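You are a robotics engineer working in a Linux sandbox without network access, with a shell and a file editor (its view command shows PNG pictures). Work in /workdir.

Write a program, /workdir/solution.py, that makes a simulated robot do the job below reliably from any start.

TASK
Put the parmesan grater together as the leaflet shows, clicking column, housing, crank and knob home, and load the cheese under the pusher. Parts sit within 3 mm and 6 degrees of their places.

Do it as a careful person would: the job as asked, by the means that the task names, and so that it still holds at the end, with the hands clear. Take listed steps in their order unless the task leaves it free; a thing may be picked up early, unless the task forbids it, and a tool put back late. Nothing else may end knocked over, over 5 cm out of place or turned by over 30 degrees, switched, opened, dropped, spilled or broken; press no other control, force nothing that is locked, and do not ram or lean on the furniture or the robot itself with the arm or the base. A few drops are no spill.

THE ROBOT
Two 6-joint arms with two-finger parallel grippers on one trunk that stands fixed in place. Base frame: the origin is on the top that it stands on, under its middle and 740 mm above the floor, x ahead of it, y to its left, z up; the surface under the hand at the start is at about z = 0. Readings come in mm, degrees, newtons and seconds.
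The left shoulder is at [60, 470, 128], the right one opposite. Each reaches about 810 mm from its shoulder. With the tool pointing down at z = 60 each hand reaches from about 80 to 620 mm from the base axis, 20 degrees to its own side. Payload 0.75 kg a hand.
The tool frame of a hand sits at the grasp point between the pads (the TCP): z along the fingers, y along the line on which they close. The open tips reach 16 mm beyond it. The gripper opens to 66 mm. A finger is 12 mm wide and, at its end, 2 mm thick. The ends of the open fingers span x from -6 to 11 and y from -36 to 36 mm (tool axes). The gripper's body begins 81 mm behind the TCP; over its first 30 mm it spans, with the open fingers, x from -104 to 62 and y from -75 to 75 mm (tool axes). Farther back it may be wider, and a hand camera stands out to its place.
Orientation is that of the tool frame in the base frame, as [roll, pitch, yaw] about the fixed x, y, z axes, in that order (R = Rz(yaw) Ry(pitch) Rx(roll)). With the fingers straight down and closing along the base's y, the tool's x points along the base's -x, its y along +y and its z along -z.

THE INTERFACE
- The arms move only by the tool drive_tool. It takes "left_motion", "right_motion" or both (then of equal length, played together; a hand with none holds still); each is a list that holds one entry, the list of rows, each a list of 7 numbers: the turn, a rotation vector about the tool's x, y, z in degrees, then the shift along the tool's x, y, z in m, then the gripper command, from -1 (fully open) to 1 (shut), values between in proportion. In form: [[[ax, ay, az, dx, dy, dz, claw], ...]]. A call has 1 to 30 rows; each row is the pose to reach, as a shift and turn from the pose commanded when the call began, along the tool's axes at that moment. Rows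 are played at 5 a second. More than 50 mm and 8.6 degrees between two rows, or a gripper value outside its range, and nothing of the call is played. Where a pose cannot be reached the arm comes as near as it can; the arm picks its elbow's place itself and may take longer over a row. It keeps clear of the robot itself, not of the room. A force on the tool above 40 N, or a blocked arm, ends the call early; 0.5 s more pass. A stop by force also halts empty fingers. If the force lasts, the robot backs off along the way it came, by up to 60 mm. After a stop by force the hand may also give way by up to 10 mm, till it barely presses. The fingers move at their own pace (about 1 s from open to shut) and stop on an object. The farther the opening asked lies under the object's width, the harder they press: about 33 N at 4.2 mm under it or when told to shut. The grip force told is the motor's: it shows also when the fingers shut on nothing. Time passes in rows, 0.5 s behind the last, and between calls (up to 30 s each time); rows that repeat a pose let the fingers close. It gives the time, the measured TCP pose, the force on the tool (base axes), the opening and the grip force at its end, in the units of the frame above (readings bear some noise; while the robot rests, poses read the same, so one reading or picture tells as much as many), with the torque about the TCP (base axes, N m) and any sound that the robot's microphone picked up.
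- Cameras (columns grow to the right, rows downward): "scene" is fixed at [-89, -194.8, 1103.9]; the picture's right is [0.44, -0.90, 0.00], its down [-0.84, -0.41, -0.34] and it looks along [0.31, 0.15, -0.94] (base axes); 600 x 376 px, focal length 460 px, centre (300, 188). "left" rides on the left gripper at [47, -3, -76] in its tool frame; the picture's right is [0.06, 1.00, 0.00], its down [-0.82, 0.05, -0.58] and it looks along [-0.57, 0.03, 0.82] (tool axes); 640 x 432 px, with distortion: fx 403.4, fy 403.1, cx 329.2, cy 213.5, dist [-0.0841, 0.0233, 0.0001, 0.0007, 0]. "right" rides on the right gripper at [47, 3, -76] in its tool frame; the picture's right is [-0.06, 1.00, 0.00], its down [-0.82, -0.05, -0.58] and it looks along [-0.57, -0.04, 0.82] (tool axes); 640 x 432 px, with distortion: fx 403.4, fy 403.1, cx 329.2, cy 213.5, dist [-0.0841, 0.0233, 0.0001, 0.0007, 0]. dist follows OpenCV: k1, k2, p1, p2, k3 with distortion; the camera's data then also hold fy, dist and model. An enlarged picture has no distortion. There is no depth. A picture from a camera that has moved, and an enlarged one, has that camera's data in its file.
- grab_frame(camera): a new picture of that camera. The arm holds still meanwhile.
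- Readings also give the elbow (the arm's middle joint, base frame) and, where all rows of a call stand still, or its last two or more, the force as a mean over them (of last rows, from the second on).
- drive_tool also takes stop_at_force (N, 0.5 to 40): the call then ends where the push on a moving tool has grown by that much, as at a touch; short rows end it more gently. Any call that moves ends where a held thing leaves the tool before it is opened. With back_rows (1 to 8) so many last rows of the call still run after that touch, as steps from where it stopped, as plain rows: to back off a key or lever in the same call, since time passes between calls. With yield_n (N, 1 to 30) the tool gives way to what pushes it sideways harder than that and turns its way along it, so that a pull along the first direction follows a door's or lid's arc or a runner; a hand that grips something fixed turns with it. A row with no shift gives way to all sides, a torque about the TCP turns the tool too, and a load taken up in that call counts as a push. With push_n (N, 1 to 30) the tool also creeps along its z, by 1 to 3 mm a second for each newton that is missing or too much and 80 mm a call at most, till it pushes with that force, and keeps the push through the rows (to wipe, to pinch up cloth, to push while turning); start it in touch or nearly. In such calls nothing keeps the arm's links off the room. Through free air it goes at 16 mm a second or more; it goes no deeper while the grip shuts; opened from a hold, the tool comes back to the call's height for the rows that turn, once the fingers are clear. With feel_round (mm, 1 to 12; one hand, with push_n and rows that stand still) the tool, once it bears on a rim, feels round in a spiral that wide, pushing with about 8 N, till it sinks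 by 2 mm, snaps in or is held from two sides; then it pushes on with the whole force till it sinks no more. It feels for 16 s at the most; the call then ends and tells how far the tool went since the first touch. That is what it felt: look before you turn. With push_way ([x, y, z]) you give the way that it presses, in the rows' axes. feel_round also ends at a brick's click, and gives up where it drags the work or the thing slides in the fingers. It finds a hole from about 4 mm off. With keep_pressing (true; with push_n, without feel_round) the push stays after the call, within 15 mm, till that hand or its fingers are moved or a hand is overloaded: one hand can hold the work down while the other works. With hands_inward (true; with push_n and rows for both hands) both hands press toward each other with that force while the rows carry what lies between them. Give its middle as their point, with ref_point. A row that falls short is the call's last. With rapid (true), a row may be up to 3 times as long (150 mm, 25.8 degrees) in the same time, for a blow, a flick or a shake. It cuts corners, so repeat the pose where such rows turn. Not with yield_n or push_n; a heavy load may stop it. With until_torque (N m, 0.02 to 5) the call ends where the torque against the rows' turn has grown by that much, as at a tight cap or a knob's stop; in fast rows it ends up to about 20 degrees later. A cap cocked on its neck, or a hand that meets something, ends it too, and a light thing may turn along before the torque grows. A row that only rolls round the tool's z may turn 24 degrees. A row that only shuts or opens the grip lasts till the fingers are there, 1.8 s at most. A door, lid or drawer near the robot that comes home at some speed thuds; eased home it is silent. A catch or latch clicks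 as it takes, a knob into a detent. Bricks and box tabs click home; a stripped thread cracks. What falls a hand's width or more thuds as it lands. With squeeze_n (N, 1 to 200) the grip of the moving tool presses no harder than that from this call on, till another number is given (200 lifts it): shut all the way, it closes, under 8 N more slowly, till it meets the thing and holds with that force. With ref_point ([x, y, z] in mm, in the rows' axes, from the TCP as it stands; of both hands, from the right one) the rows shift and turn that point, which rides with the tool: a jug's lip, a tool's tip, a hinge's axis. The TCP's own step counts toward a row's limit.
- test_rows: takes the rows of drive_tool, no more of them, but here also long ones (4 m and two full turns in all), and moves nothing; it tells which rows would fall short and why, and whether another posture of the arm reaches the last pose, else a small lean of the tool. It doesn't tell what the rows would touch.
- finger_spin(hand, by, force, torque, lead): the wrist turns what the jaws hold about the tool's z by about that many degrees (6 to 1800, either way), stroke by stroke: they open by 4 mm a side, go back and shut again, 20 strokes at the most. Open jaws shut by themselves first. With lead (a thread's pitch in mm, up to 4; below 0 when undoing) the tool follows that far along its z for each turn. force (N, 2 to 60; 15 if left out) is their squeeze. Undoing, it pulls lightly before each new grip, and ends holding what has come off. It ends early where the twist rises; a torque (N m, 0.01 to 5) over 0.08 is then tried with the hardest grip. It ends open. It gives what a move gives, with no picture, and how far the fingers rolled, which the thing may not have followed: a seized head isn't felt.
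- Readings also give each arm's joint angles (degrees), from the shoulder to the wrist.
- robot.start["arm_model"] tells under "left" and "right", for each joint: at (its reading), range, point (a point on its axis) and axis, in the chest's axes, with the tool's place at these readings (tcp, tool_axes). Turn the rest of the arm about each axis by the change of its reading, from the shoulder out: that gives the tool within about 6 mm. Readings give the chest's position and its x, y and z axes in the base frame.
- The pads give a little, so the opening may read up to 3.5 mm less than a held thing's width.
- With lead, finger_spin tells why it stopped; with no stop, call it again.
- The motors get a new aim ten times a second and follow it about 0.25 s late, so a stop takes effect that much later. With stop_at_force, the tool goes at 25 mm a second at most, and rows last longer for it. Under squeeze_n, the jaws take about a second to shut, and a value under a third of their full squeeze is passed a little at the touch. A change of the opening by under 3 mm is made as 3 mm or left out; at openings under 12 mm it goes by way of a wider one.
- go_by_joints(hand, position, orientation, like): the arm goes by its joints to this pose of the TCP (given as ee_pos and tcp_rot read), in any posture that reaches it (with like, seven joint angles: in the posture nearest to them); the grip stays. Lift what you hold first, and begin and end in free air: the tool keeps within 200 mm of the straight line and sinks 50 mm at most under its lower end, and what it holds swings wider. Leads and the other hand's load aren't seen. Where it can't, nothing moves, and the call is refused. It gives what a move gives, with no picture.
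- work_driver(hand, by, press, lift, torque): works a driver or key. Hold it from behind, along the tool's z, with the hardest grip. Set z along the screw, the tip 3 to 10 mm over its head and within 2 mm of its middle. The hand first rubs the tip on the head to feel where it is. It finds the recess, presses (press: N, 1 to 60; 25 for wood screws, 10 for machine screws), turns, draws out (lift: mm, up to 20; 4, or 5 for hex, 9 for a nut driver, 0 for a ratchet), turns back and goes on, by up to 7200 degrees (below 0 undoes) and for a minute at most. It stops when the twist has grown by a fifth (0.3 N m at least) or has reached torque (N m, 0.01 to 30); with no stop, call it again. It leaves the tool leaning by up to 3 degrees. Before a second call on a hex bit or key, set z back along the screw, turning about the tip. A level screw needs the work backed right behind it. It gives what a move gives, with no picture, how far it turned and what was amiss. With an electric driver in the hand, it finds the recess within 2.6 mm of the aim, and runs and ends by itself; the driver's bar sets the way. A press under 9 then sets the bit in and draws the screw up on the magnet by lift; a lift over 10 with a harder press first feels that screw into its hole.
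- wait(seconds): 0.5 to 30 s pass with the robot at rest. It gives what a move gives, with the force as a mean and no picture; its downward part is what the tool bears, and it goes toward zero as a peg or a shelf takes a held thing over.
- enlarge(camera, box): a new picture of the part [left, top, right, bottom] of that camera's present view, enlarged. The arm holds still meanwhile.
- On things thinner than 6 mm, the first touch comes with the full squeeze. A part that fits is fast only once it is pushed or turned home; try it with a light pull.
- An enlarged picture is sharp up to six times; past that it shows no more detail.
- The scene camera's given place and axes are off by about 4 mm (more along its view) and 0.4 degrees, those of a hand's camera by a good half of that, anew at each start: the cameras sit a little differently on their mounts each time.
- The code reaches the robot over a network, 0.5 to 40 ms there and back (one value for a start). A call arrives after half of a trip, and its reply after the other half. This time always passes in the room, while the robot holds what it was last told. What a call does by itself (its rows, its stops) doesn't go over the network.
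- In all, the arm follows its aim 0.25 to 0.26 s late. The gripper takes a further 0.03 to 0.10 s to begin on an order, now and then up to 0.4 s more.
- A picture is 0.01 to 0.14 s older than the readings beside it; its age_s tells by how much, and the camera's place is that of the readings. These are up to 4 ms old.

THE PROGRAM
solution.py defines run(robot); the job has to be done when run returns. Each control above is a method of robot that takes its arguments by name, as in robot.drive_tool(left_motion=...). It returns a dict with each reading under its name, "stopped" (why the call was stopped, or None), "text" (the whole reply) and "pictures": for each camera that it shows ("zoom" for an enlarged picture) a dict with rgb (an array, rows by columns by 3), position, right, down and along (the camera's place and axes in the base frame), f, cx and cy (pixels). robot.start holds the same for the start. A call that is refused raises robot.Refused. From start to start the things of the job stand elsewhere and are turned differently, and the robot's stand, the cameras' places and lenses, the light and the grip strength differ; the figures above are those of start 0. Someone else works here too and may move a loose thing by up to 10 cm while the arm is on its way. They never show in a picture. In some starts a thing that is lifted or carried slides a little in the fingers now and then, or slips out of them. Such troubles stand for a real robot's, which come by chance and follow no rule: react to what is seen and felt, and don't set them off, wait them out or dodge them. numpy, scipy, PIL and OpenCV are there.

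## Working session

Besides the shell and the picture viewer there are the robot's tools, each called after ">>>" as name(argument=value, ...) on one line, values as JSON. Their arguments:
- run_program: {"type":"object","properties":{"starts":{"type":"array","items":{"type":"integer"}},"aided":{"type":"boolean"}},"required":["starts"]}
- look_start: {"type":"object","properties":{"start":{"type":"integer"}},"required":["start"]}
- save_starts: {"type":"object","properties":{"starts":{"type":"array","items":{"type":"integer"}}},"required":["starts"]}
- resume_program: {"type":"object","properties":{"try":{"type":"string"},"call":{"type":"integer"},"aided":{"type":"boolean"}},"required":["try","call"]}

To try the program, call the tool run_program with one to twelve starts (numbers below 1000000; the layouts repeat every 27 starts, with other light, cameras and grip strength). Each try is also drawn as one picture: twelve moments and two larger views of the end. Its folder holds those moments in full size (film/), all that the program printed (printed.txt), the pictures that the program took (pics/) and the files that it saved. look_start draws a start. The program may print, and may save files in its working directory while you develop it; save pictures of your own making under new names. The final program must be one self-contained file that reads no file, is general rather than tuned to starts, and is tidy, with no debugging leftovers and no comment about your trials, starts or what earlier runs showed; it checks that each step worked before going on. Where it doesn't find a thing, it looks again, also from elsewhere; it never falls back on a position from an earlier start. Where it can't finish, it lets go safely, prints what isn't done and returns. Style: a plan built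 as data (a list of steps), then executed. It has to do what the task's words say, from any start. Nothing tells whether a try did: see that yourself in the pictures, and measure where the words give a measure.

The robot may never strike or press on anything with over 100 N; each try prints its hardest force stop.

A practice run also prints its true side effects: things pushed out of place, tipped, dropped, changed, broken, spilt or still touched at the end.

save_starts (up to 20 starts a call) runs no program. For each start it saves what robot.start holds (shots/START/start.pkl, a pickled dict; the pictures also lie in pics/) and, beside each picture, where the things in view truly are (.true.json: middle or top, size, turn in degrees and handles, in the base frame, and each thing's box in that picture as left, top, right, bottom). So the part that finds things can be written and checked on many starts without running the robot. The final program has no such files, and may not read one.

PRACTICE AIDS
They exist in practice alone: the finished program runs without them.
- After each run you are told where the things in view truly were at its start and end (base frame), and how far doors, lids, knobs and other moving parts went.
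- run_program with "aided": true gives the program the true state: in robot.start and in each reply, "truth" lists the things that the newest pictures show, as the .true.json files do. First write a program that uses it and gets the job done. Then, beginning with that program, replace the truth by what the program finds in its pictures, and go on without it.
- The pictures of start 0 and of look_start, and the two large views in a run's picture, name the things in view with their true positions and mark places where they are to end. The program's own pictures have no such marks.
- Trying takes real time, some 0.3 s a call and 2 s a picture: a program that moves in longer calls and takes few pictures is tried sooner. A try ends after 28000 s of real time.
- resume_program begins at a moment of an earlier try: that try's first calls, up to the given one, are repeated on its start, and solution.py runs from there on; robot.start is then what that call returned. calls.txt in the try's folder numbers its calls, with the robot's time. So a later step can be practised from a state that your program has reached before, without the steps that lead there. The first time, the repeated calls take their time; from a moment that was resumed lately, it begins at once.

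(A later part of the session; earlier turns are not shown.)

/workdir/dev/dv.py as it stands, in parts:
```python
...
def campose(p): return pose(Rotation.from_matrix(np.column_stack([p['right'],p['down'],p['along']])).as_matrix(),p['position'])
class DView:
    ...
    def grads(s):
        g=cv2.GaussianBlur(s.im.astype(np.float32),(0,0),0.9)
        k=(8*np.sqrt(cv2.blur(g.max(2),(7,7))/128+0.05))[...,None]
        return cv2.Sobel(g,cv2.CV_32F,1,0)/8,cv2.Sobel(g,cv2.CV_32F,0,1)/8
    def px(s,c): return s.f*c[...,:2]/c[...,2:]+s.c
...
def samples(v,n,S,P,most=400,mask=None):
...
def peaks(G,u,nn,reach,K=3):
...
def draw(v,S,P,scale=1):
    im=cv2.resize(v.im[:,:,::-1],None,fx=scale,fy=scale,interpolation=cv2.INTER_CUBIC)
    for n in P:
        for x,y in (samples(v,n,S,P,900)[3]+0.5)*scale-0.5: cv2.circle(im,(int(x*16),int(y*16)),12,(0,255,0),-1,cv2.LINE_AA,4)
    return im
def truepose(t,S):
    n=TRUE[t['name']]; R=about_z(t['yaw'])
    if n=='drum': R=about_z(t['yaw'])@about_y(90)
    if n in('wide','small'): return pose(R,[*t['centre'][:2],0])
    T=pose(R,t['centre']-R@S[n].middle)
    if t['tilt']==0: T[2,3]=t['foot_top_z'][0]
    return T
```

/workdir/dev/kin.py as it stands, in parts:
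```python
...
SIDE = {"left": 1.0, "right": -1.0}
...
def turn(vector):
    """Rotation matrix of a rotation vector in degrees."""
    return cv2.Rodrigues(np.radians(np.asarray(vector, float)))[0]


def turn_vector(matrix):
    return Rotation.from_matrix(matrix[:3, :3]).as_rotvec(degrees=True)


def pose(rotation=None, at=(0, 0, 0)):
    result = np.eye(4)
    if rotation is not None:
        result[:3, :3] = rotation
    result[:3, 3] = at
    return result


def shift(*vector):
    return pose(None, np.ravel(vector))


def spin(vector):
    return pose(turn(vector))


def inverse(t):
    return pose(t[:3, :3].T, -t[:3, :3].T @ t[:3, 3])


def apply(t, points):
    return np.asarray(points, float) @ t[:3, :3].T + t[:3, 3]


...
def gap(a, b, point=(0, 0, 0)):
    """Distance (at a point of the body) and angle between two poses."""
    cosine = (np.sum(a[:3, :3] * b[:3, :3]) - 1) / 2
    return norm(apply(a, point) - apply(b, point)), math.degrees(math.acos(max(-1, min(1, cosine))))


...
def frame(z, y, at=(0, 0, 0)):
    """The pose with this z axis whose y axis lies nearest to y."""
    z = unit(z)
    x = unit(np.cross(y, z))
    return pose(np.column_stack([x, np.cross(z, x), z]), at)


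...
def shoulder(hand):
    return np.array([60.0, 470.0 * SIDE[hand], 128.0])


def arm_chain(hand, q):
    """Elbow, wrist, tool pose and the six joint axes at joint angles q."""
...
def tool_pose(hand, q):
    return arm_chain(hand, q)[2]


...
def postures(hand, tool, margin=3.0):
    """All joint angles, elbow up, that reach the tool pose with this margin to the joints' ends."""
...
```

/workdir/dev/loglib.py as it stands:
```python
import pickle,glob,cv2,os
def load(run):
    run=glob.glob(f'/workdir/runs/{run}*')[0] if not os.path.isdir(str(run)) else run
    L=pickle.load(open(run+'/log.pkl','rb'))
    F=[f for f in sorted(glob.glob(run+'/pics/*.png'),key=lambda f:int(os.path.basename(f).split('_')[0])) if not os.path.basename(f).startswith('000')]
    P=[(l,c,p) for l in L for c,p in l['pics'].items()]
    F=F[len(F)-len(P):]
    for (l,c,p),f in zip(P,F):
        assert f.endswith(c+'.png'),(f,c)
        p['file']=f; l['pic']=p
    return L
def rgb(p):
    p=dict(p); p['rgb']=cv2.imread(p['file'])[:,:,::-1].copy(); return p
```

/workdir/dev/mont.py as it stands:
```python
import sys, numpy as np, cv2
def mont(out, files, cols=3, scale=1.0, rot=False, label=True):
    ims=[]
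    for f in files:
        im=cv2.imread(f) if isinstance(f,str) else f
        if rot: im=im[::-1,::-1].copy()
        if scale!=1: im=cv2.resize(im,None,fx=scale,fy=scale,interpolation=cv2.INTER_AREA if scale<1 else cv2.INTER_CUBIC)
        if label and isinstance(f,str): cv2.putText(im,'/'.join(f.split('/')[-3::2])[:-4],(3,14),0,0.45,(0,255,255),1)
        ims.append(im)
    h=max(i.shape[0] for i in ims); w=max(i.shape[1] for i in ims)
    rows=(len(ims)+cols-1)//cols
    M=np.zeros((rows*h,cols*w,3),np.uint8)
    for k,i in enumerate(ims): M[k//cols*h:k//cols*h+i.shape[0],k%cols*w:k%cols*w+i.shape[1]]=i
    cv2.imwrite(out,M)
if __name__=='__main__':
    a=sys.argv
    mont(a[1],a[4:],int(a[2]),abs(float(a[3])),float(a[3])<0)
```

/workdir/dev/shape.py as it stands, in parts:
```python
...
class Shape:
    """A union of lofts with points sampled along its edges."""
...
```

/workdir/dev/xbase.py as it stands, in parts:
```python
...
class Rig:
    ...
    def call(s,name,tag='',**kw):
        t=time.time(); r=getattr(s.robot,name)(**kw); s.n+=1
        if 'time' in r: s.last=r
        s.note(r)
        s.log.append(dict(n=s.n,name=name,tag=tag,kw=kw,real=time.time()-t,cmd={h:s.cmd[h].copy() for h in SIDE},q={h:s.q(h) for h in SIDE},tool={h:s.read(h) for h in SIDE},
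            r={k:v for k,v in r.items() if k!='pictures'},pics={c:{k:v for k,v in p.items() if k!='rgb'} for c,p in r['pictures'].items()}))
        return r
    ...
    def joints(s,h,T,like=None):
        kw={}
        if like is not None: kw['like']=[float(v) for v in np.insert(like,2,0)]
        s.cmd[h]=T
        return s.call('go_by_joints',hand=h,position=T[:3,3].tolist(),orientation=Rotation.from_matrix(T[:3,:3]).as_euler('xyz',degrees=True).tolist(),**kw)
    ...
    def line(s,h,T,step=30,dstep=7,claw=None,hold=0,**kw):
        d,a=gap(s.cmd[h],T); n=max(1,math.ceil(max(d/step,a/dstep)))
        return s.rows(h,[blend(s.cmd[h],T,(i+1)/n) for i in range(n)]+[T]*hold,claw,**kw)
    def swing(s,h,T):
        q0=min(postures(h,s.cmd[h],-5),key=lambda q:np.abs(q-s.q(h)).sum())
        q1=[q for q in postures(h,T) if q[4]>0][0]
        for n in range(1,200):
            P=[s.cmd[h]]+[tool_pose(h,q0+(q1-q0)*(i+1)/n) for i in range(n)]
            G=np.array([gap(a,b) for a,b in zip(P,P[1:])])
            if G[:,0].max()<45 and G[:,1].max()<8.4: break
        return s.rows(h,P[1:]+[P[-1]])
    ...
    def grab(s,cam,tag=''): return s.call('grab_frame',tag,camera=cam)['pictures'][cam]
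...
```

View /workdir/pics/m.png

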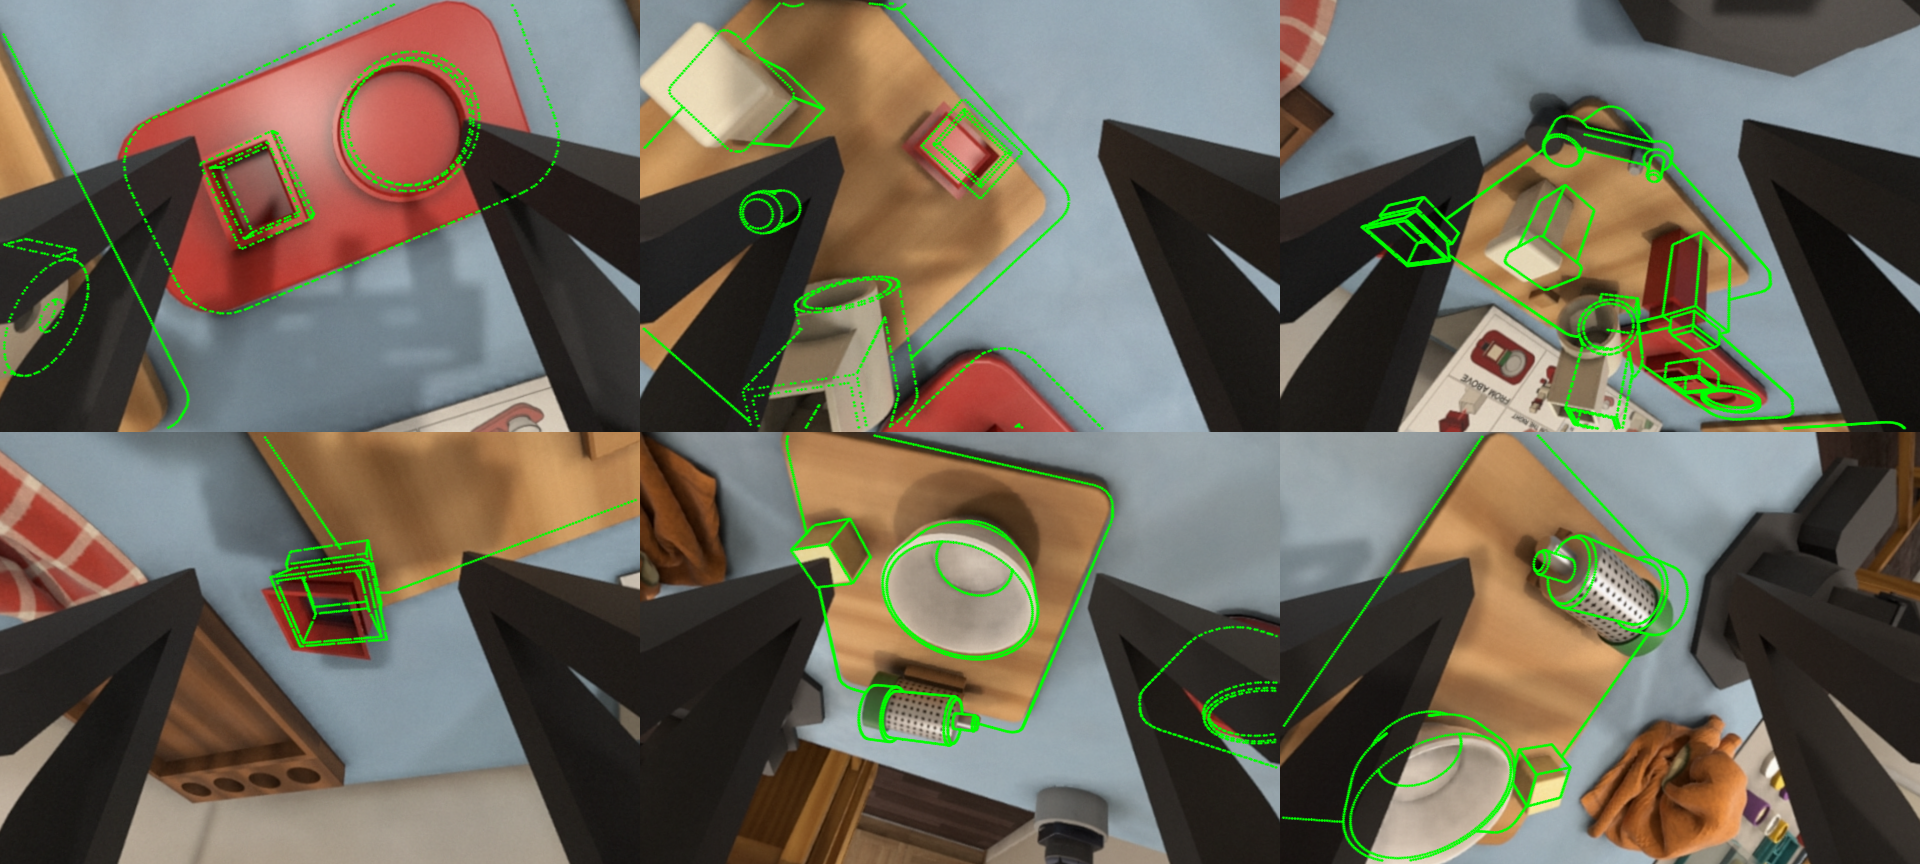

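```bash
cd /workdir && cat > dev/ba.py <<'E'
from dv import *
import pickle,time
def verts(n,p,dev):
    e=np.concatenate([l[1] for l in BUILD[n](p)]); i,s=dev
    return e[i,0]*s+e[i,1]*(1-s)
def step(T,d,c): return shift(c+d[:3])@pose(turn(d[3:]))@shift(-c)@T
def adjust(groups,P,PAR,reach,sig,free_obj=True,free_dim=True,fixed=(),P0=None,dimsig=1.5,PAR0=None,level=()):
    S={n:Shape(*BUILD[n](PAR[n]),spacing=0.7 if n in('knob','crank','cheese') else 1.5) for n in P}
    idx={}; k=0
    for gi in range(len(groups)): idx[gi]=np.arange(k,k+6); k+=6
    dV={}
    for n in P:
        idx[n]=np.arange(k,k+6); k+=6
        idx[n,'d']=np.arange(k,k+len(PAR[n])); k+=len(PAR[n])
        dV[n]=np.stack([(verts(n,D({**PAR[n],a:PAR[n][a]+0.01}),S[n].dev)-S[n].points)/0.01 for a in PAR[n]],2)
    rows=[]
    for gi,g in enumerate(groups):
        for v in g:
            G=v.grads(); 
            for n in P:
                i,W,c,u,nn,o=samples(v,n,S,P,500,v.mask)
                if len(i)<5: continue
                z=v.f/403
                off,w=peaks(G,u,nn,int(reach*z**0.7))
                a=v.f/c[:,2:]*np.column_stack([nn,-np.sum(nn*c[:,:2],1)/c[:,2]])@v.T[:3,:3].T
                J=np.hstack([-a,-np.radians(np.cross(W-v.T[:3,3],a)),a*free_obj,np.radians(np.cross(W-P[n][:3,3],a))*free_obj,np.einsum('nj,njk->nk',a@P[n][:3,:3],dV[n][i])*free_dim])
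                rows.append((np.concatenate([idx[gi],idx[n],idx[n,'d']]),J,off,w,z**0.5,n,gi))
    prior=np.zeros(k); mean=np.zeros(k)
    for gi,g in enumerate(groups):
        prior[idx[gi]]=[.01]*3+[.1]*3; mean[idx[gi]]=np.r_[g[0].T0[:3,3]-g[0].T[:3,3],turn_vector(g[0].T0[:3,:3]@g[0].T[:3,:3].T)]
    for n in P:
        prior[idx[n]]=[10,10,1e5,1e6,1e6,10] if n in level else [.01]*6
        mean[idx[n]]=np.r_[P0[n][:3,3]-P[n][:3,3],turn_vector(P0[n][:3,:3]@P[n][:3,:3].T)]
        prior[idx[n,'d']]=[1e7 if (n,a) in fixed else 1/dimsig**2 for a in PAR[n]]
        mean[idx[n,'d']]=[PAR0[n][a]-PAR[n][a] for a in PAR[n]]
    x=np.zeros(k)
    for s in sig:
        H=np.diag(prior); b=prior*mean; stat={}
        for ix,J,off,w,z,n,gi in rows:
            e=off-(J@x[ix])[:,None]; r=w*np.exp(-0.5*(e/(s*z))**2); t=r.sum(1)
            y=(r*off).sum(1)/(t+1e-9); ww=t/(t+0.15)/(s*z)**2
            H[np.ix_(ix,ix)]+=J.T@(J*ww[:,None]); b[ix]+=J.T@(ww*y)
            for key in (n,gi): stat.setdefault(key,[]).extend(((np.abs(e)<0.8*z)&(w>0.1)).any(1))
        x=np.linalg.solve(H,b)
    for gi,g in enumerate(groups):
        T=step(g[0].T,x[idx[gi]],g[0].T[:3,3])
        for v in g: v.T=T
    for n in P:
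        P[n]=step(P[n],x[idx[n]],P[n][:3,3])
        for a,d in zip(list(PAR[n]),x[idx[n,'d']]): PAR[n][a]+=float(np.clip(d,-1.5,1.5))
    return S,{n:round(float(np.mean(v)),2) for n,v in stat.items()}
def groups_of(L):
    groups=[]
    for l in L:
        if l['name']=='grab_frame':
            v=DView(l['pic']); v.l=l; v.h=l['kw']['camera']; groups.append([v])
        elif l['name']=='enlarge' and l['tag']!='leaf': groups[-1].append(DView(l['pic']))
    M={}
    for h in SIDE:
        ims=[g[0].im.max(2) for g in groups if g[0].h==h]
        if ims:
            m=cv2.morphologyEx((np.percentile(ims,70,axis=0)<75).astype(np.uint8),cv2.MORPH_OPEN,np.ones((5,5)))
            M[h]=cv2.dilate(m,np.ones((13,13)))
    for g in groups:
        g[0].mask=M[g[0].h]>0
        for v in g[1:]:
            z=v.f/g[0].f; v.mask=cv2.warpAffine(M[g[0].h],np.array([[z,0,v.c[0]-z*g[0].c[0]],[0,z,v.c[1]-z*g[0].c[1]]]),v.im.shape[1::-1])>0
    return groups
if __name__=='__main__':
    L=load('005'); S={n:Shape(*BUILD[n](PAR[n])) for n in PAR}; P={}
    for l in L:
        for t in l['r'].get('truth',[]):
            if t['name'] in TRUE: P[TRUE[t['name']]]=truepose(t,S)
    P['hopper']=step(P['hopper'],np.array([0,0,0,13,7,0.]),np.array([455,-412,24.]))
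    P0=dict(P); PAR0={n:D(PAR[n]) for n in PAR}
    groups=groups_of(L)[1:]
    for g in groups:
        v=g[0]; gx,gy=v.grads(); mag=np.sqrt((gx**2+gy**2).sum(2)); ang=0.5*np.arctan2(2*(gx*gy).sum(2),(gx**2-gy**2).sum(2))
        maps=np.stack([cv2.GaussianBlur((mag/(mag+4)*(mag>2)*np.cos(ang-k*np.pi/8)**16*~v.mask).astype(np.float32),(0,0),2.5) for k in range(8)])
        maps=np.pad(maps,((0,0),(80,80),(80,80)))
        sm=[samples(v,n,S,P,150,v.mask) for n in P]; c=np.vstack([s[2] for s in sm]); nn=np.vstack([s[4] for s in sm])
        b=np.round(np.arctan2(nn[:,1],nn[:,0])*8/np.pi).astype(int)%8
        rv=np.array(list(itertools.product(np.arange(-5,5.1,.4),np.arange(-5,5.1,.4),np.arange(-5,5.1,1))))
        u=np.clip(v.px(np.einsum('mij,nj->mni',Rotation.from_rotvec(rv,degrees=True).as_matrix(),c)).round().astype(int)+80,0,[799,591])
        best=rv[maps[b,u[...,1],u[...,0]].sum(1).argmax()]
        for w in g: w.T=w.T@spin(-best)
    level=[n for n in P if n not in('hopper','drum')]
    kw=dict(P0=P0,PAR0=PAR0,level=level,fixed=[('base','hx'),('wide','hy'),('small','hy'),('wide','top'),('small','top')])
    t=time.time()
    for reach,sig,fo,fd in ((14,[6,6,5,4,4,3],0,0),(10,[4,3,3,2.5,2],1,0),(8,[3,2.5,2,2,1.5],1,1),(6,[2,2,1.5,1.5,1],1,1),(4,[1.5,1,1,.8],1,1),(3,[1,.8,.6,.5],1,1)):
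        S,st=adjust(groups,P,PAR,reach,sig,fo,fd,**kw); print(time.time()-t)
    print(st)
    for n in P: print(n,{a:round(b,2) for a,b in PAR[n].items()},np.array(gap(P[n],P0[n])))
    pickle.dump((P,{n:dict(PAR[n]) for n in PAR},[g[0].T for g in groups],P0),open('dev/ba005.pkl','wb'))
    mont('pics/m.png',[draw(groups[i][1],S,P) for i in (2,5,12,20,23,30,34,41,49)],3,1)
E
cd /workdir && OMP_NUM_THREADS=1 python3 dev/ba.py
```

```text
3.2671658992767334
6.442755699157715
9.631333589553833
12.927548885345459
16.12850069999695
19.441723585128784
{'base': 0.64, 0: 0.62, 'housing': 0.77, 'wide': 0.87, 'small': 0.92, 1: 0.74, 'pusher': 0.74, 2: 0.72, 'bowl': 0.63, 3: 0.65, 'drum': 0.51, 'cheese': 0.64, 4: 0.82, 'knob': 0.81, 'column': 0.72, 5: 0.76, 'crank': 0.65, 'hopper': 0.7, 6: 0.74, 7: 0.82, 8: 0.79, 9: 0.69, 10: 0.82, 11: 0.79, 12: 0.74, 13: 0.77, 14: 0.75, 15: 0.72, 16: 0.67, 17: 0.78, 18: 0.75, 19: 0.71, 20: 0.67, 21: 0.66, 22: 0.79, 23: 0.77, 24: 0.77, 25: 0.76, 26: 0.77, 27: 0.74, 28: 0.85, 29: 0.76, 30: 0.83, 31: 0.73, 32: 0.65, 33: 0.78, 34: 0.75, 35: 0.77, 36: 0.75, 37: 0.72, 38: 0.75, 39: 0.66, 40: 0.66, 41: 0.67, 42: 0.72, 43: 0.7, 44: 0.77, 45: 0.73, 46: 0.69, 47: 0.57, 48: 0.67, 49: 0.72, 50: 0.56, 51: 0.82, 52: 0.61, 53: 0.62, 54: 0.66, 55: 0.78, 56: 0.71}
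base {'hx': 115.0, 'hy': 59.64, 'c': 31.47, 'z0': -1.45, 'z1': 17.42, 'r1': 2.36, 'r0': 5.83, 'rx': -44.17, 'ro': 36.45, 'ri': 34.0, 'rz': 23.0, 'sx': 42.42, 'sox': 20.96, 'soy': 25.05, 'six': 16.98, 'siy': 21.24, 'sz': 38.31} [0.52 0.31]
bowl {'r0': 30.99, 'z1': 8.54, 'r1': 32.66, 'z2': 25.84, 'r2': 44.05, 'z3': 46.13, 'r3': 48.17, 'r4': 45.97, 'top': 48.7, 'r5': 45.9, 'r6': 27.08, 'z6': 4.74} [1.1  0.02]
drum {'rc': 25.99, 'ri': 24.08, 'zc': 22.03, 'r': 24.09, 'z1': 82.65, 'r2': 22.43, 'z2': 84.99, 'rs': 7.27, 'z3': 104.28, 'r3': 5.83, 'z4': 105.0} [14.63 17.88]
hopper {'so': 24.51, 'si': 22.79, 'sz': 16.17, 'no': 21.3, 'ni': 17.61, 'to': 29.89, 'ti': 26.54, 'top': 32.16} [1.04 4.8 ]
cheese {'h': 15.16, 'top': 30.31, 'cr': 1.5, 'r': 1.0} [0.71 0.03]
pusher {'h': 16.43, 'z1': 53.24, 'c': 21.01, 'top': 65.68, 'cr': 4.02, 'r': 3.18} [0.29 0.46]
column {'hx': 14.97, 'hy': 18.96, 'z1': 65.91, 'tx': 11.01, 'ty': 14.0, 'z2': 79.98, 'ux': 9.08, 'uy': 12.1, 'z3': 82.09} [0.85 0.  ]
housing {'fx': 16.12, 'fy': 18.9, 'az': 48.02, 'r': 29.07, 'ri': 28.96, 'x0': -34.17, 'x1': 34.05, 'rh': 8.44, 'co': 20.65, 'ci': 17.52, 'top': 117.98} [0.62 0.2 ]
crank {'r': 12.96, 'z': 18.02, 'r2': 11.82, 'z2': 19.88, 'L': 62.02, 'rb': 8.99, 'zb': 8.9, 'aw': 7.48, 'az': 8.25, 'rp': 4.98, 'zp': 24.42, 'rq': 3.46, 'zq': 26.99} [0.62 0.26]
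knob {'r0': 11.47, 'z1': 18.02, 'r1': 11.12, 'z2': 23.56, 'r2': 12.18, 'z3': 29.84, 'r3': 11.51, 'r4': 8.05, 'top': 33.07} [0.98 0.19]
wide {'hx': 109.93, 'hy': 135.0, 'c': 14.15, 'top': 12.0, 'r': 1.58} [0.61 0.02]
small {'hx': 99.82, 'hy': 135.0, 'c': 13.59, 'top': 12.0, 'r': 1.07} [0.84 0.17]
```

View /workdir/pics/m.png

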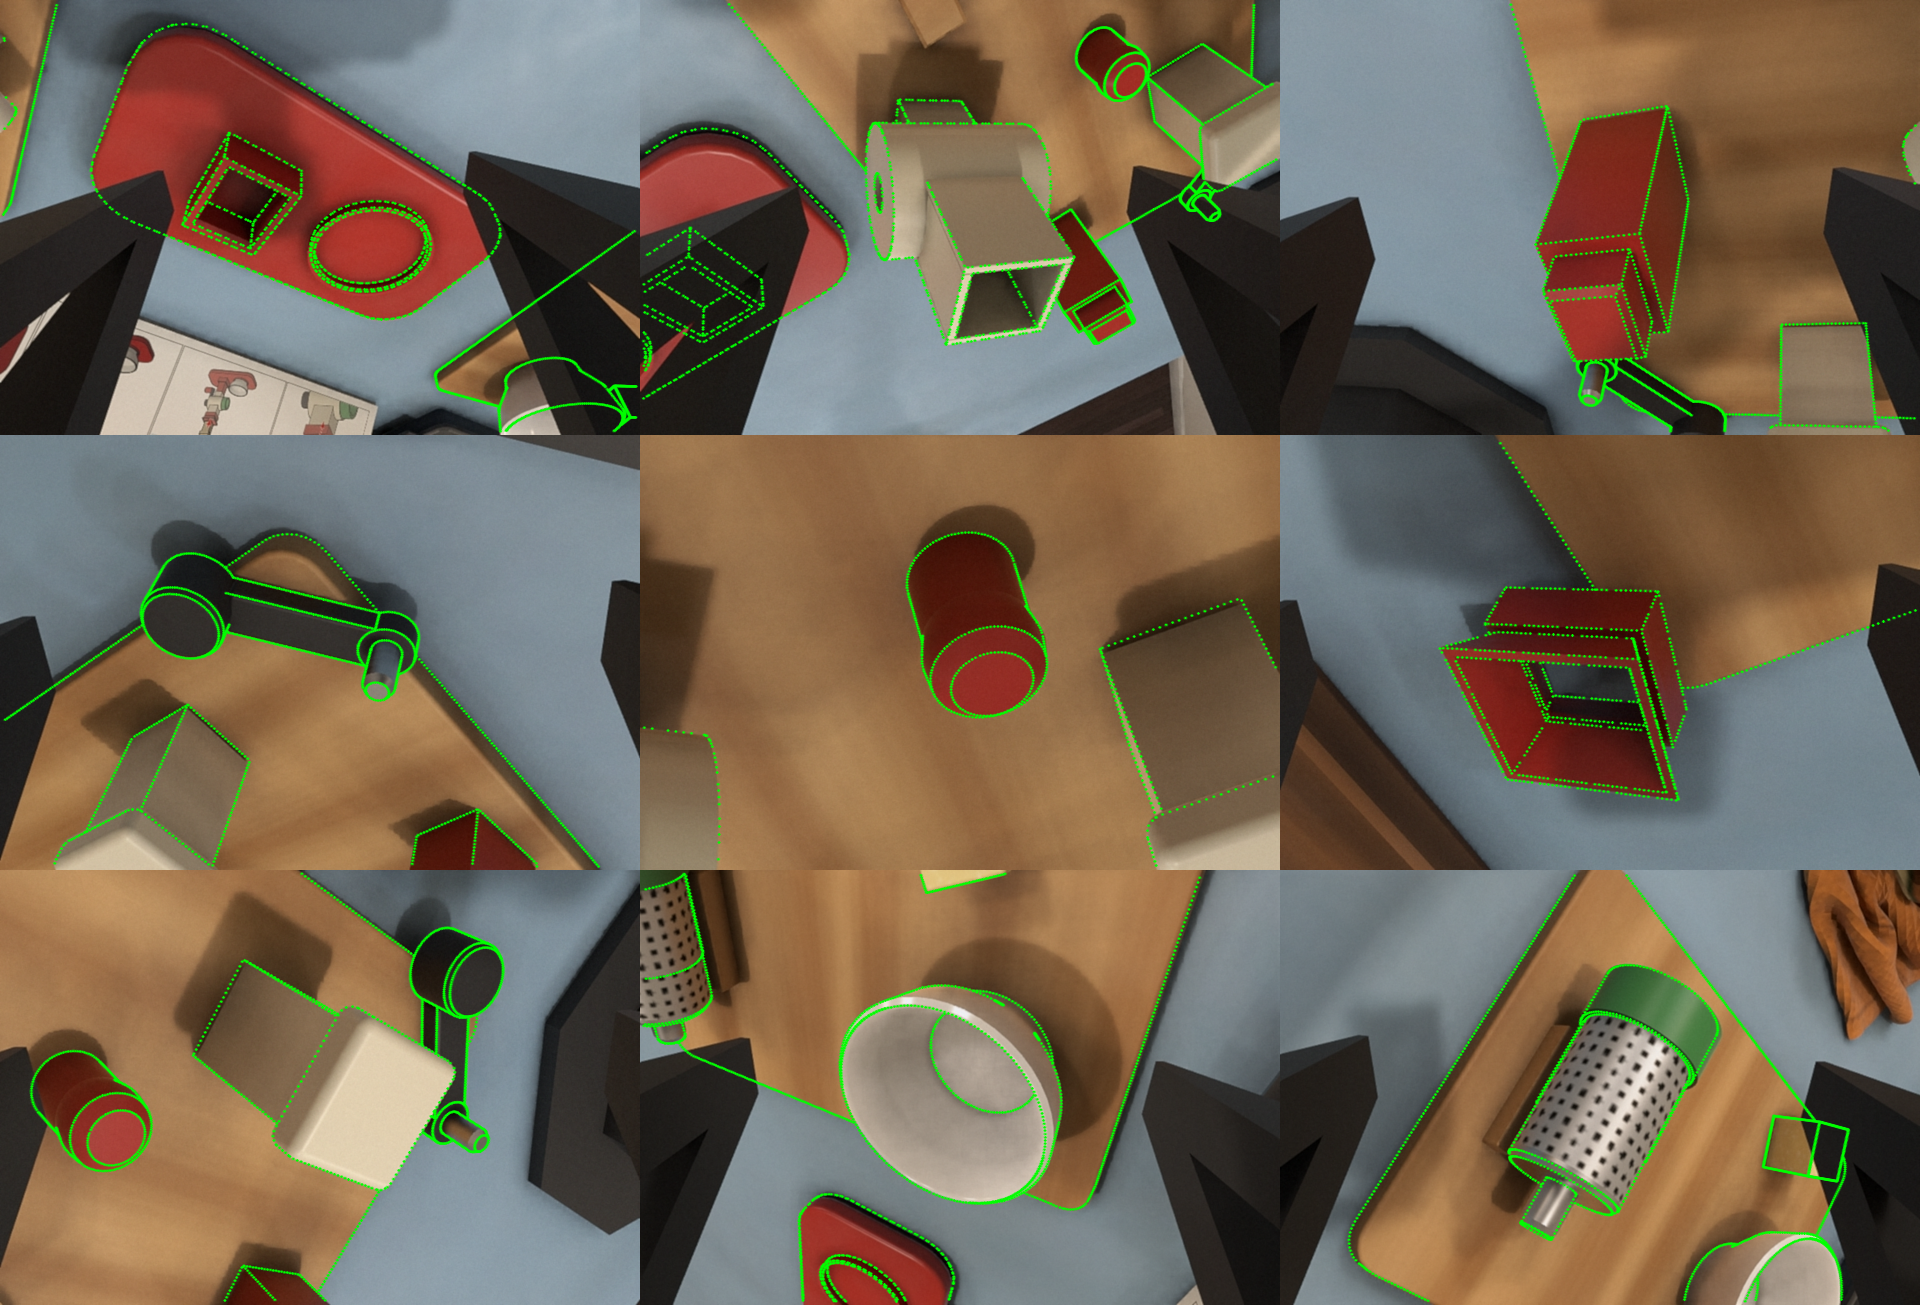

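```bash
cd /workdir && cat > dev/t2.py <<'E'
from dv import *
import pickle
from scipy.optimize import least_squares
P,PARf,TS,P0=pickle.load(open('dev/ba005.pkl','rb'))
L=load('005'); G=[l for l in L if l['name']=='grab_frame'][1:]
def lever(h,q):
    e,w,T,ax=arm_chain(h,q); s=shoulder(h)
    ms=[(0.8,s+(e-s)*0.7,1),(0.8,(e+w)/2,2),(0.9,apply(T,[0,0,-115]),5)]
    piv=[s,s,e,w,w,w]
    return np.array([sum(m*9.81e-3*np.cross(c-piv[j],-Z)@ax[j] for m,c,k in ms if k>=j) for j in range(6)])
for h in SIDE:
    Dt=[(l,T) for l,T in zip(G,TS) if l['kw']['camera']==h]
    M=inverse(Dt[0][0]['tool'][h])@campose(Dt[0][0]['pic'])
    Q=[];QC=[]
    for l,T in Dt:
        Q.append(min(postures(h,campose(l['pic'])@inverse(M),-5),key=lambda q:abs(q-l['q'][h]).sum()))
        QC.append(min(postures(h,l['cmd'][h],-5),key=lambda q:abs(q-l['q'][h]).sum()))
    print(h,'ik-q',np.mean([q-l['q'][h] for q,(l,T) in zip(Q,Dt)],0),np.std([q-l['q'][h] for q,(l,T) in zip(Q,Dt)],0))
    TQ=[lever(h,q) for q in Q]
    def res(x,use):
        x=x.reshape(-1,6)*np.array(use)[:,None]; out=[]
        for (l,T),q,qc,tq in zip(Dt,Q,QC,TQ):
            C=pose(turn(x[5,3:]),x[5,:3])@tool_pose(h,q+x[0]+x[2]*tq+x[3]*np.tanh(tq/0.02)+x[4]*np.tanh((qc-q)/.2)+x[6]*(q-np.mean(Q,0))/100)@pose(turn(x[1,3:]),x[1,:3])@M
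            p=np.array([0,-30,230.])
            out.append(np.r_[apply(T,p)-apply(C,p),3*turn_vector(T[:3,:3]@C[:3,:3].T)])
        return np.array(out)
    for use in ([0]*7,[1,0,0,0,0,0,0],[0,1,0,0,0,0,0],[1,1,0,0,0,0,0],[1,1,1,0,0,0,0],[1,1,1,1,0,0,0],[1,1,1,1,1,0,0],[1,1,1,1,0,1,0],[1,1,1,1,0,0,1]):
        r=least_squares(lambda x:np.r_[res(x,use).ravel(),x*0.1],np.zeros(42),loss='soft_l1')
        e=res(r.x,use); print(use,np.sqrt((e**2).mean(0))/[1,1,1,3,3,3])
        if use in([1,1,1,0,0,0,0],[1,1,1,1,0,0,1]): print(r.x.reshape(-1,6)[np.array(use)>0])
E
python3 dev/t2.py
```

```text
left ik-q [ 0.1  -0.05  0.01 -0.03 -0.03  0.14] [0.08 0.14 0.18 0.07 0.09 0.11]
[0, 0, 0, 0, 0, 0, 0] [4.88 2.91 3.56 1.32 1.7  0.3 ]
[1, 0, 0, 0, 0, 0, 0] [2.51 2.95 1.12 0.24 0.27 0.21]
[0, 1, 0, 0, 0, 0, 0] [3.56 2.83 2.62 1.38 1.5  0.3 ]
[1, 1, 0, 0, 0, 0, 0] [0.57 0.82 0.48 0.22 0.2  0.14]
[1, 1, 1, 0, 0, 0, 0] [0.56 0.81 0.48 0.22 0.2  0.15]
[[-1.02  0.26 -0.15  1.61  1.08 -0.75]
 [ 3.22  2.08 -0.06 -0.2  -0.03  0.75]
 [ 0.   -0.   -0.13  0.31  0.3   0.  ]]
[1, 1, 1, 1, 0, 0, 0] [0.55 0.83 0.42 0.21 0.2  0.15]
[1, 1, 1, 1, 1, 0, 0] [0.53 0.82 0.37 0.2  0.21 0.14]
[1, 1, 1, 1, 0, 1, 0] [0.28 0.8  0.33 0.13 0.12 0.12]
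[1, 1, 1, 1, 0, 0, 1] [0.43 0.77 0.42 0.2  0.21 0.16]
[[-1.01 -0.96 -0.08  1.61  1.55 -0.74]
 [ 2.86  2.18  1.26 -0.21 -0.01  0.74]
 [ 0.    0.19 -0.21  0.78  0.97  0.  ]
 [ 0.    0.16 -0.08 -0.07  0.05 -0.  ]
 [ 0.42 -1.38  0.69  0.09  1.11  0.04]]
right ik-q [ 0.   -0.04  0.04 -0.05 -0.05  0.06] [0.13 0.05 0.07 0.07 0.09 0.11]
[0, 0, 0, 0, 0, 0, 0] [5.58 5.84 4.36 2.58 1.83 1.76]
[1, 0, 0, 0, 0, 0, 0] [1.32 1.22 0.42 0.27 0.13 0.12]
[0, 1, 0, 0, 0, 0, 0] [5.18 5.34 3.15 1.97 1.61 0.41]
[1, 1, 0, 0, 0, 0, 0] [0.65 0.5  0.38 0.26 0.13 0.09]
[1, 1, 1, 0, 0, 0, 0] [0.67 0.45 0.3  0.26 0.13 0.08]
[[-1.   -0.36  1.08  2.27 -0.42 -1.65]
 [ 1.37 -0.41 -2.31  0.07 -0.01 -1.65]
 [-0.    0.   -0.14 -0.24 -0.03  0.  ]]
[1, 1, 1, 1, 0, 0, 0] [0.66 0.45 0.3  0.26 0.12 0.09]
[1, 1, 1, 1, 1, 0, 0] [0.62 0.43 0.31 0.26 0.12 0.09]
[1, 1, 1, 1, 0, 1, 0] [0.18 0.21 0.26 0.25 0.12 0.09]
[1, 1, 1, 1, 0, 0, 1] [0.53 0.47 0.3  0.26 0.12 0.09]
[[-1.   -0.39  0.5   2.28 -0.33 -1.65]
 [ 1.25 -0.4  -1.72  0.07  0.01 -1.65]
 [-0.    0.01 -0.15 -1.1  -0.07 -0.  ]
 [-0.    0.02  0.5   0.02 -0.01  0.  ]
 [ 0.28 -0.01 -0.01 -0.89 -0.31  0.02]]
```

```bash
cd /workdir && cat > dev/x2.py <<'E'
def main(R):
    DOWN=frame(-Z,Y)
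    pickle.dump({k:v for k,v in R.robot.start.items()},open('start.pkl','wb'))
    R.joints('left',shift(300,300,280)@DOWN)
    R.joints('right',shift(300,-200,280)@DOWN)
    h='right'
    for T in (shift(330,-40,200)@spin([30,0,0])@spin([0,0,90])@DOWN, shift(250,-300,180)@DOWN):
        R.swing(h,T)
        q=[q for q in postures(h,T) if q[4]>0][0]
        for d in (-2,-1.5,-1,-.5,0,.3,.6,.8,1.0,1.0,0.5,0,-.3,-.6,-.9,-1.2,1.0,-1.0):
            R.rows(h,[tool_pose(h,q+d)]*2,tag='fr')
        R.call('wait',tag='fr',seconds=3)
        R.rows(h,[tool_pose(h,q+d) for a in (1.2,-1.05,.9,-.75,.6,-.45,.3,-.15,0) for d in (a,a)],tag='fr')
    R.swing(h,shift(250,-250,250)@spin([0,-50,0])@DOWN)
    for c in (-1,-.7,-.4,-.1,.2,.5,.8,1,0,-.5):
        R.rows(h,[R.cmd[h]]*2,claw=c); R.grab(h,'finger')
    R.rows(h,[R.cmd[h]]*2,claw=-1)
    for i,(yaw,c) in enumerate(((0,-1),(45,-1),(90,-1),(140,-1),(185,-1),(185,1),(-45,-1),(-90,-1))):
        R.claw[h]=c
        R.swing(h,shift(300,-190,190)@spin([0,0,yaw])@DOWN)
        if i==0:
            C=frame([0,-1,0],[0,0,1],[300,230,300])
            R.swing('left',C@inverse(R.mount['left']))
            R.rows('left',[R.cmd['left']]*2)
        R.grab('left','grip')
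    R.swing('left',shift(300,300,280)@DOWN)
    for c in (-1,-.4,.2,1):
        R.rows('left',[R.cmd['left']]*2,claw=c); R.grab('left','finger')
    R.claw[h]=1
    R.swing(h,shift(180,-80,200)@DOWN)
    R.line(h,shift(180,-80,50)@DOWN,hold=1,tag='touch')
    r=R.line(h,shift(180,-80,0)@DOWN,step=5,stop_at_force=10,tag='touch'); print(r['text'])
    R.rows(h,[R.cmd[h]]*2,tag='touch')
    R.line(h,shift(0,0,15)@R.cmd[h],hold=1,tag='touch')
    r=R.rows(h,[R.cmd[h]]*10,push_n=10,tag='touch'); print(r['text'])
    R.rows(h,[R.cmd[h]]*2,tag='touch')
    R.line(h,shift(0,0,15)@R.cmd[h],hold=1,tag='touch')
    for i in range(8): R.line(h,shift(0,0,-4)@R.cmd[h],hold=1,tag='touch')
    R.line(h,shift(0,0,80)@R.cmd[h],hold=1,tag='touch')
E
cat dev/kin.py dev/xbase.py dev/x2.py > solution.py; python3 -c "
from solution import *
DOWN=frame(-Z,Y)
d=pickle.load(open('shots/0/start.pkl','rb'))
M=inverse(tool_pose('left',np.delete(d['arm_model']['left']['at'],2)))@campose(d['pictures']['left'])
print(postures('left',frame([0,-1,0],[0,0,1],[300,230,300])@inverse(M)))
for T in (shift(330,-40,200)@spin([30,0,0])@spin([0,0,90])@DOWN,shift(250,-250,250)@spin([0,-50,0])@DOWN,shift(300,-190,190)@spin([0,0,185])@DOWN,shift(300,-190,190)@spin([0,0,-90])@DOWN): print(postures('right',T))"
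```

```text
[array([ 34.6804894 , -12.41566316, 106.9811775 ,  51.32659057,
        59.39234664, -75.76532783]), array([  34.6804894 ,  -12.41566316,  106.9811775 , -128.67340943,
        -59.39234664,  104.23467217])]
[array([ 50.71910087,  13.56190263,  82.68405873,  21.13784339,
        61.38321297, -45.80280073]), array([  50.71910087,   13.56190263,   82.68405873, -158.86215661,
        -61.38321297,  134.19719927])]
[array([ 80.46733575, -25.09202373, 124.01132485, -50.83636516,
        76.99769406,  90.800062  ]), array([ 80.46733575, -25.09202373, 124.01132485, 129.16363484,
       -76.99769406, -89.199938  ])]
[array([  49.39870535,    2.17944169,   94.65848037,    0.        ,
         83.16207795, -135.60129465])]
[array([ 49.39870535,   2.17944169,  94.65848037,   0.        ,
        83.16207795, 139.39870535])]
```

>>> run_program(starts=[0,9], aided=true)

```text
start 0: the program ran to its end; ended at 130 s after 110 calls; force stops 1, the hardest at 48 N; side effects: none; picture: runs/006_start0/film.png
truly, at the start (base frame, mm): grater base middle [341.0, -35.0, 19.0], turned -86.0 degrees; cheese bowl middle [371.0, 247.0, 35.0], turned -81.0 degrees; grating drum middle [206.0, 243.0, 46.0], turned -64.0 degrees; grater hopper middle [455.0, -412.0, 24.0], turned 76.0 degrees; parmesan chunk middle [345.0, 341.0, 28.0], turned -147.0 degrees; cheese pusher middle [299.0, -361.0, 45.0], turned -85.0 degrees; grater column middle [228.0, -266.0, 53.0], turned -172.0 degrees; grater housing middle [349.0, -221.0, 71.0], turned 58.0 degrees; grater crank middle [225.0, -393.0, 26.0], turned 135.0 degrees; grater knob middle [344.0, -317.0, 29.0], turned 9.0 degrees; small parts board middle [296.0, 261.0, 13.0], turned -81.0 degrees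; wide parts board middle [336.0, -295.0, 12.0], turned -86.0 degrees; leaflet middle [606.0, -32.0, 133.0], turned -90.0 degrees; roasting pan middle [550.0, 375.0, 12.0], turned -90.0 degrees
truly, at the end (base frame, mm): grater base middle [341.0, -35.0, 19.0], turned -86.0 degrees; cheese bowl middle [371.0, 247.0, 35.0], turned -81.0 degrees; grating drum middle [206.0, 243.0, 46.0], turned -64.0 degrees; grater hopper middle [455.0, -412.0, 24.0], turned 76.0 degrees; parmesan chunk middle [345.0, 341.0, 28.0], turned -147.0 degrees; cheese pusher middle [299.0, -361.0, 45.0], turned -85.0 degrees; grater column middle [228.0, -266.0, 53.0], turned -172.0 degrees; grater housing middle [349.0, -221.0, 71.0], turned 58.0 degrees; grater crank middle [225.0, -393.0, 26.0], turned 135.0 degrees; grater knob middle [344.0, -317.0, 29.0], turned 9.0 degrees; small parts board middle [296.0, 261.0, 13.0], turned -81.0 degrees; wide parts board middle [336.0, -295.0, 12.0], turned -86.0 degrees; orange t-shirt middle [282.0, 536.0, 32.0], its own corners (two of the hem, then the upper outer ends) [[361.0, 540.0, 1.0], [289.0, 532.0, 1.0], [233.0, 634.0, 1.0], [337.0, 459.0, 1.0]], the middle of its top edge [198.0, 559.0, 5.0], 20% lying open; roasting pan middle [550.0, 375.0, 12.0], turned -90.0 degrees; leaflet middle [606.0, -32.0, 133.0], turned -90.0 degrees
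STOP 96 stopped in row 9 (right hand): the force on the tool changed by as much as was asked; the commanded pose now lies on the row's line, as far along as the tool got
time: 115.1
left_ee_pos: [297.0, 301.5, 274.5]
left_tcp_rot: [179.3, -1.1, -179.8]
left_ft_force: [0.2, 0.0, 1.0]
left_torque: [0.03, -0.01, 0.05]
left_opening: 0.0
left_gripper_force: 25.8
left_joint angles: [35.4, -11.6, 0.0, 93.8, 0.0, 99.1, 35.5]
left_elbow: [59.1, 470.9, 434.0]
right_ee_pos: [179.7, -82.0, 16.1]
right_tcp_rot: [-179.9, 0.0, 179.8]
right_ft_force: [1.0, 2.9, 2.3]
right_torque: [-0.03, 0.04, 0.0]
right_opening: 0.0
right_gripper_force: 25.4
right_joint angles: [72.8, 20.5, 0.0, 104.6, 0.1, 55.0, 72.9]
right_elbow: [107.2, -316.1, 388.2]
right joints allow a turn about the tool's z of: [100.0, -240.0]
chest position: [0.0, -0.1, 127.9]
chest axes: [[1.0, 0.0, 0.0], [0.0, 1.0, 0.0], [0.0, 0.0, 1.0]]
stopped in row 9 (right hand): the force on the tool changed by as much as was asked; the commanded pose now lies on the row's line, as far along as the tool got
time: 119.5
left_ee_pos: [297.0, 301.5, 274.5]
left_tcp_rot: [179.2, -1.1, -179.8]
left_ft_force: [1.0, -1.4, 1.4]
left_mean force: [1.22, -0.93, 1.03]
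left_torque: [-0.01, 0.05, 0.03]
left_opening: 0.0
left_gripper_force: 25.9
left_joint angles: [35.4, -11.6, 0.0, 93.9, 0.0, 99.1, 35.5]
left_elbow: [58.1, 471.0, 434.1]
right_ee_pos: [180.2, -80.4, 15.9]
right_tcp_rot: [179.5, 0.2, 179.8]
right_ft_force: [-0.4, -0.2, 11.0]
right_mean force: [-0.46, -0.94, 8.01]
right_torque: [-0.17, 0.1, 0.0]
right_opening: 0.0
right_gripper_force: 26.3
right_joint angles: [72.8, 20.4, 0.0, 104.7, 0.1, 54.3, 72.9]
right_elbow: [107.2, -316.8, 387.9]
right joints allow a turn about the tool's z of: [100.0, -240.0]
chest position: [0.0, -0.1, 127.9]
chest axes: [[1.0, 0.0, 0.0001], [0.0, 1.0, 0.0], [-0.0001, 0.0, 1.0]]
STOP 109 stopped in row 2 (right hand): the force on the tool passed its limit at 48 N (the readings are from after the stop); the commanded pose is now the measured one

start 9: the program ran to its end; ended at 128 s after 110 calls; force stops 1, the hardest at 44 N; side effects: none; picture: runs/006_start9/film.png
truly, at the start (base frame, mm): grater base middle [291.0, -29.0, 19.0], turned -109.0 degrees; cheese bowl middle [383.0, 327.0, 35.0], turned -15.0 degrees; grating drum middle [204.0, 283.0, 46.0], turned -75.0 degrees; grater hopper middle [368.0, -353.0, 28.0], turned -164.0 degrees; parmesan chunk middle [298.0, 228.0, 28.0], turned 106.0 degrees; cheese pusher middle [311.0, -261.0, 45.0], turned -37.0 degrees; grater column middle [195.0, -269.0, 53.0], turned 53.0 degrees; grater housing middle [389.0, -250.0, 71.0], turned -86.0 degrees; grater crank middle [173.0, -348.0, 23.0], turned 46.0 degrees; grater knob middle [436.0, -185.0, 29.0], turned -86.0 degrees; wide parts board middle [317.0, -297.0, 12.0], turned -86.0 degrees; leaflet middle [601.0, -43.0, 133.0], turned -89.0 degrees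; small parts board middle [296.0, 278.0, 13.0], turned -96.0 degrees; roasting pan middle [550.0, 375.0, 12.0], turned -90.0 degrees
truly, at the end (base frame, mm): grater base middle [291.0, -29.0, 19.0], turned -109.0 degrees; cheese bowl middle [383.0, 327.0, 35.0], turned -15.0 degrees; grating drum middle [204.0, 283.0, 46.0], turned -75.0 degrees; parmesan chunk middle [298.0, 228.0, 28.0], turned 106.0 degrees; cheese pusher middle [311.0, -261.0, 45.0], turned -37.0 degrees; grater column middle [195.0, -269.0, 53.0], turned 53.0 degrees; grater housing middle [389.0, -250.0, 71.0], turned -86.0 degrees; grater crank middle [173.0, -348.0, 23.0], turned 46.0 degrees; grater knob middle [436.0, -185.0, 29.0], turned -86.0 degrees; wide parts board middle [317.0, -297.0, 12.0], turned -86.0 degrees; small parts board middle [296.0, 278.0, 13.0], turned -96.0 degrees; orange t-shirt middle [282.0, 536.0, 32.0], its own corners (two of the hem, then the upper outer ends) [[361.0, 540.0, 1.0], [289.0, 532.0, 1.0], [233.0, 634.0, 1.0], [337.0, 459.0, 1.0]], the middle of its top edge [198.0, 559.0, 5.0], 20% lying open; roasting pan middle [550.0, 375.0, 12.0], turned -90.0 degrees; leaflet middle [601.0, -43.0, 133.0], turned -89.0 degrees
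STOP 96 stopped in row 9 (right hand): the force on the tool changed by as much as was asked; the commanded pose now lies on the row's line, as far along as the tool got
time: 113.1
left_ee_pos: [300.5, 300.3, 275.2]
left_tcp_rot: [179.4, -0.8, 179.9]
left_ft_force: [0.2, -0.7, 0.5]
left_torque: [-0.07, 0.03, -0.01]
left_opening: 0.0
left_gripper_force: 24.8
left_joint angles: [35.2, -11.1, 0.0, 93.2, 0.0, 98.9, 35.1]
left_elbow: [61.1, 470.2, 433.9]
right_ee_pos: [181.6, -80.9, 14.4]
right_tcp_rot: [-179.5, 0.0, 179.8]
right_ft_force: [-0.4, -1.7, -0.8]
right_torque: [0.12, 0.04, -0.02]
right_opening: 0.0
right_gripper_force: 23.7
right_joint angles: [72.7, 21.1, 0.0, 104.0, -0.1, 55.4, 72.9]
right_elbow: [109.1, -314.1, 386.3]
right joints allow a turn about the tool's z of: [100.0, -240.0]
chest position: [0.0, -0.1, 128.0]
chest axes: [[1.0, 0.0, 0.0], [0.0, 1.0, 0.0], [0.0, 0.0, 1.0]]
stopped in row 9 (right hand): the force on the tool changed by as much as was asked; the commanded pose now lies on the row's line, as far along as the tool got
time: 117.4
left_ee_pos: [300.4, 300.3, 275.1]
left_tcp_rot: [179.4, -0.8, 179.9]
left_ft_force: [0.4, -1.0, -0.1]
left_mean force: [0.87, -0.4, 0.5]
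left_torque: [-0.03, -0.05, 0.01]
left_opening: 0.0
left_gripper_force: 25.1
left_joint angles: [35.2, -11.1, 0.0, 93.3, 0.0, 98.9, 35.1]
left_elbow: [61.1, 470.2, 433.9]
right_ee_pos: [183.0, -77.7, 14.3]
right_tcp_rot: [179.7, 0.3, 179.8]
right_ft_force: [-0.6, -0.9, 12.4]
right_mean force: [-0.03, -0.4, 7.82]
right_torque: [-0.22, 0.23, 0.02]
right_opening: 0.0
right_gripper_force: 22.4
right_joint angles: [72.7, 21.2, 0.0, 103.8, -0.2, 54.7, 72.9]
right_elbow: [109.1, -313.0, 386.0]
right joints allow a turn about the tool's z of: [100.0, -240.0]
chest position: [0.0, -0.1, 128.0]
chest axes: [[1.0, 0.0, 0.0001], [0.0, 1.0, 0.0], [-0.0001, 0.0, 1.0]]
STOP 109 stopped in row 2 (right hand): the force on the tool passed its limit at 44 N (the readings are from after the stop); the commanded pose is now the measured one
```

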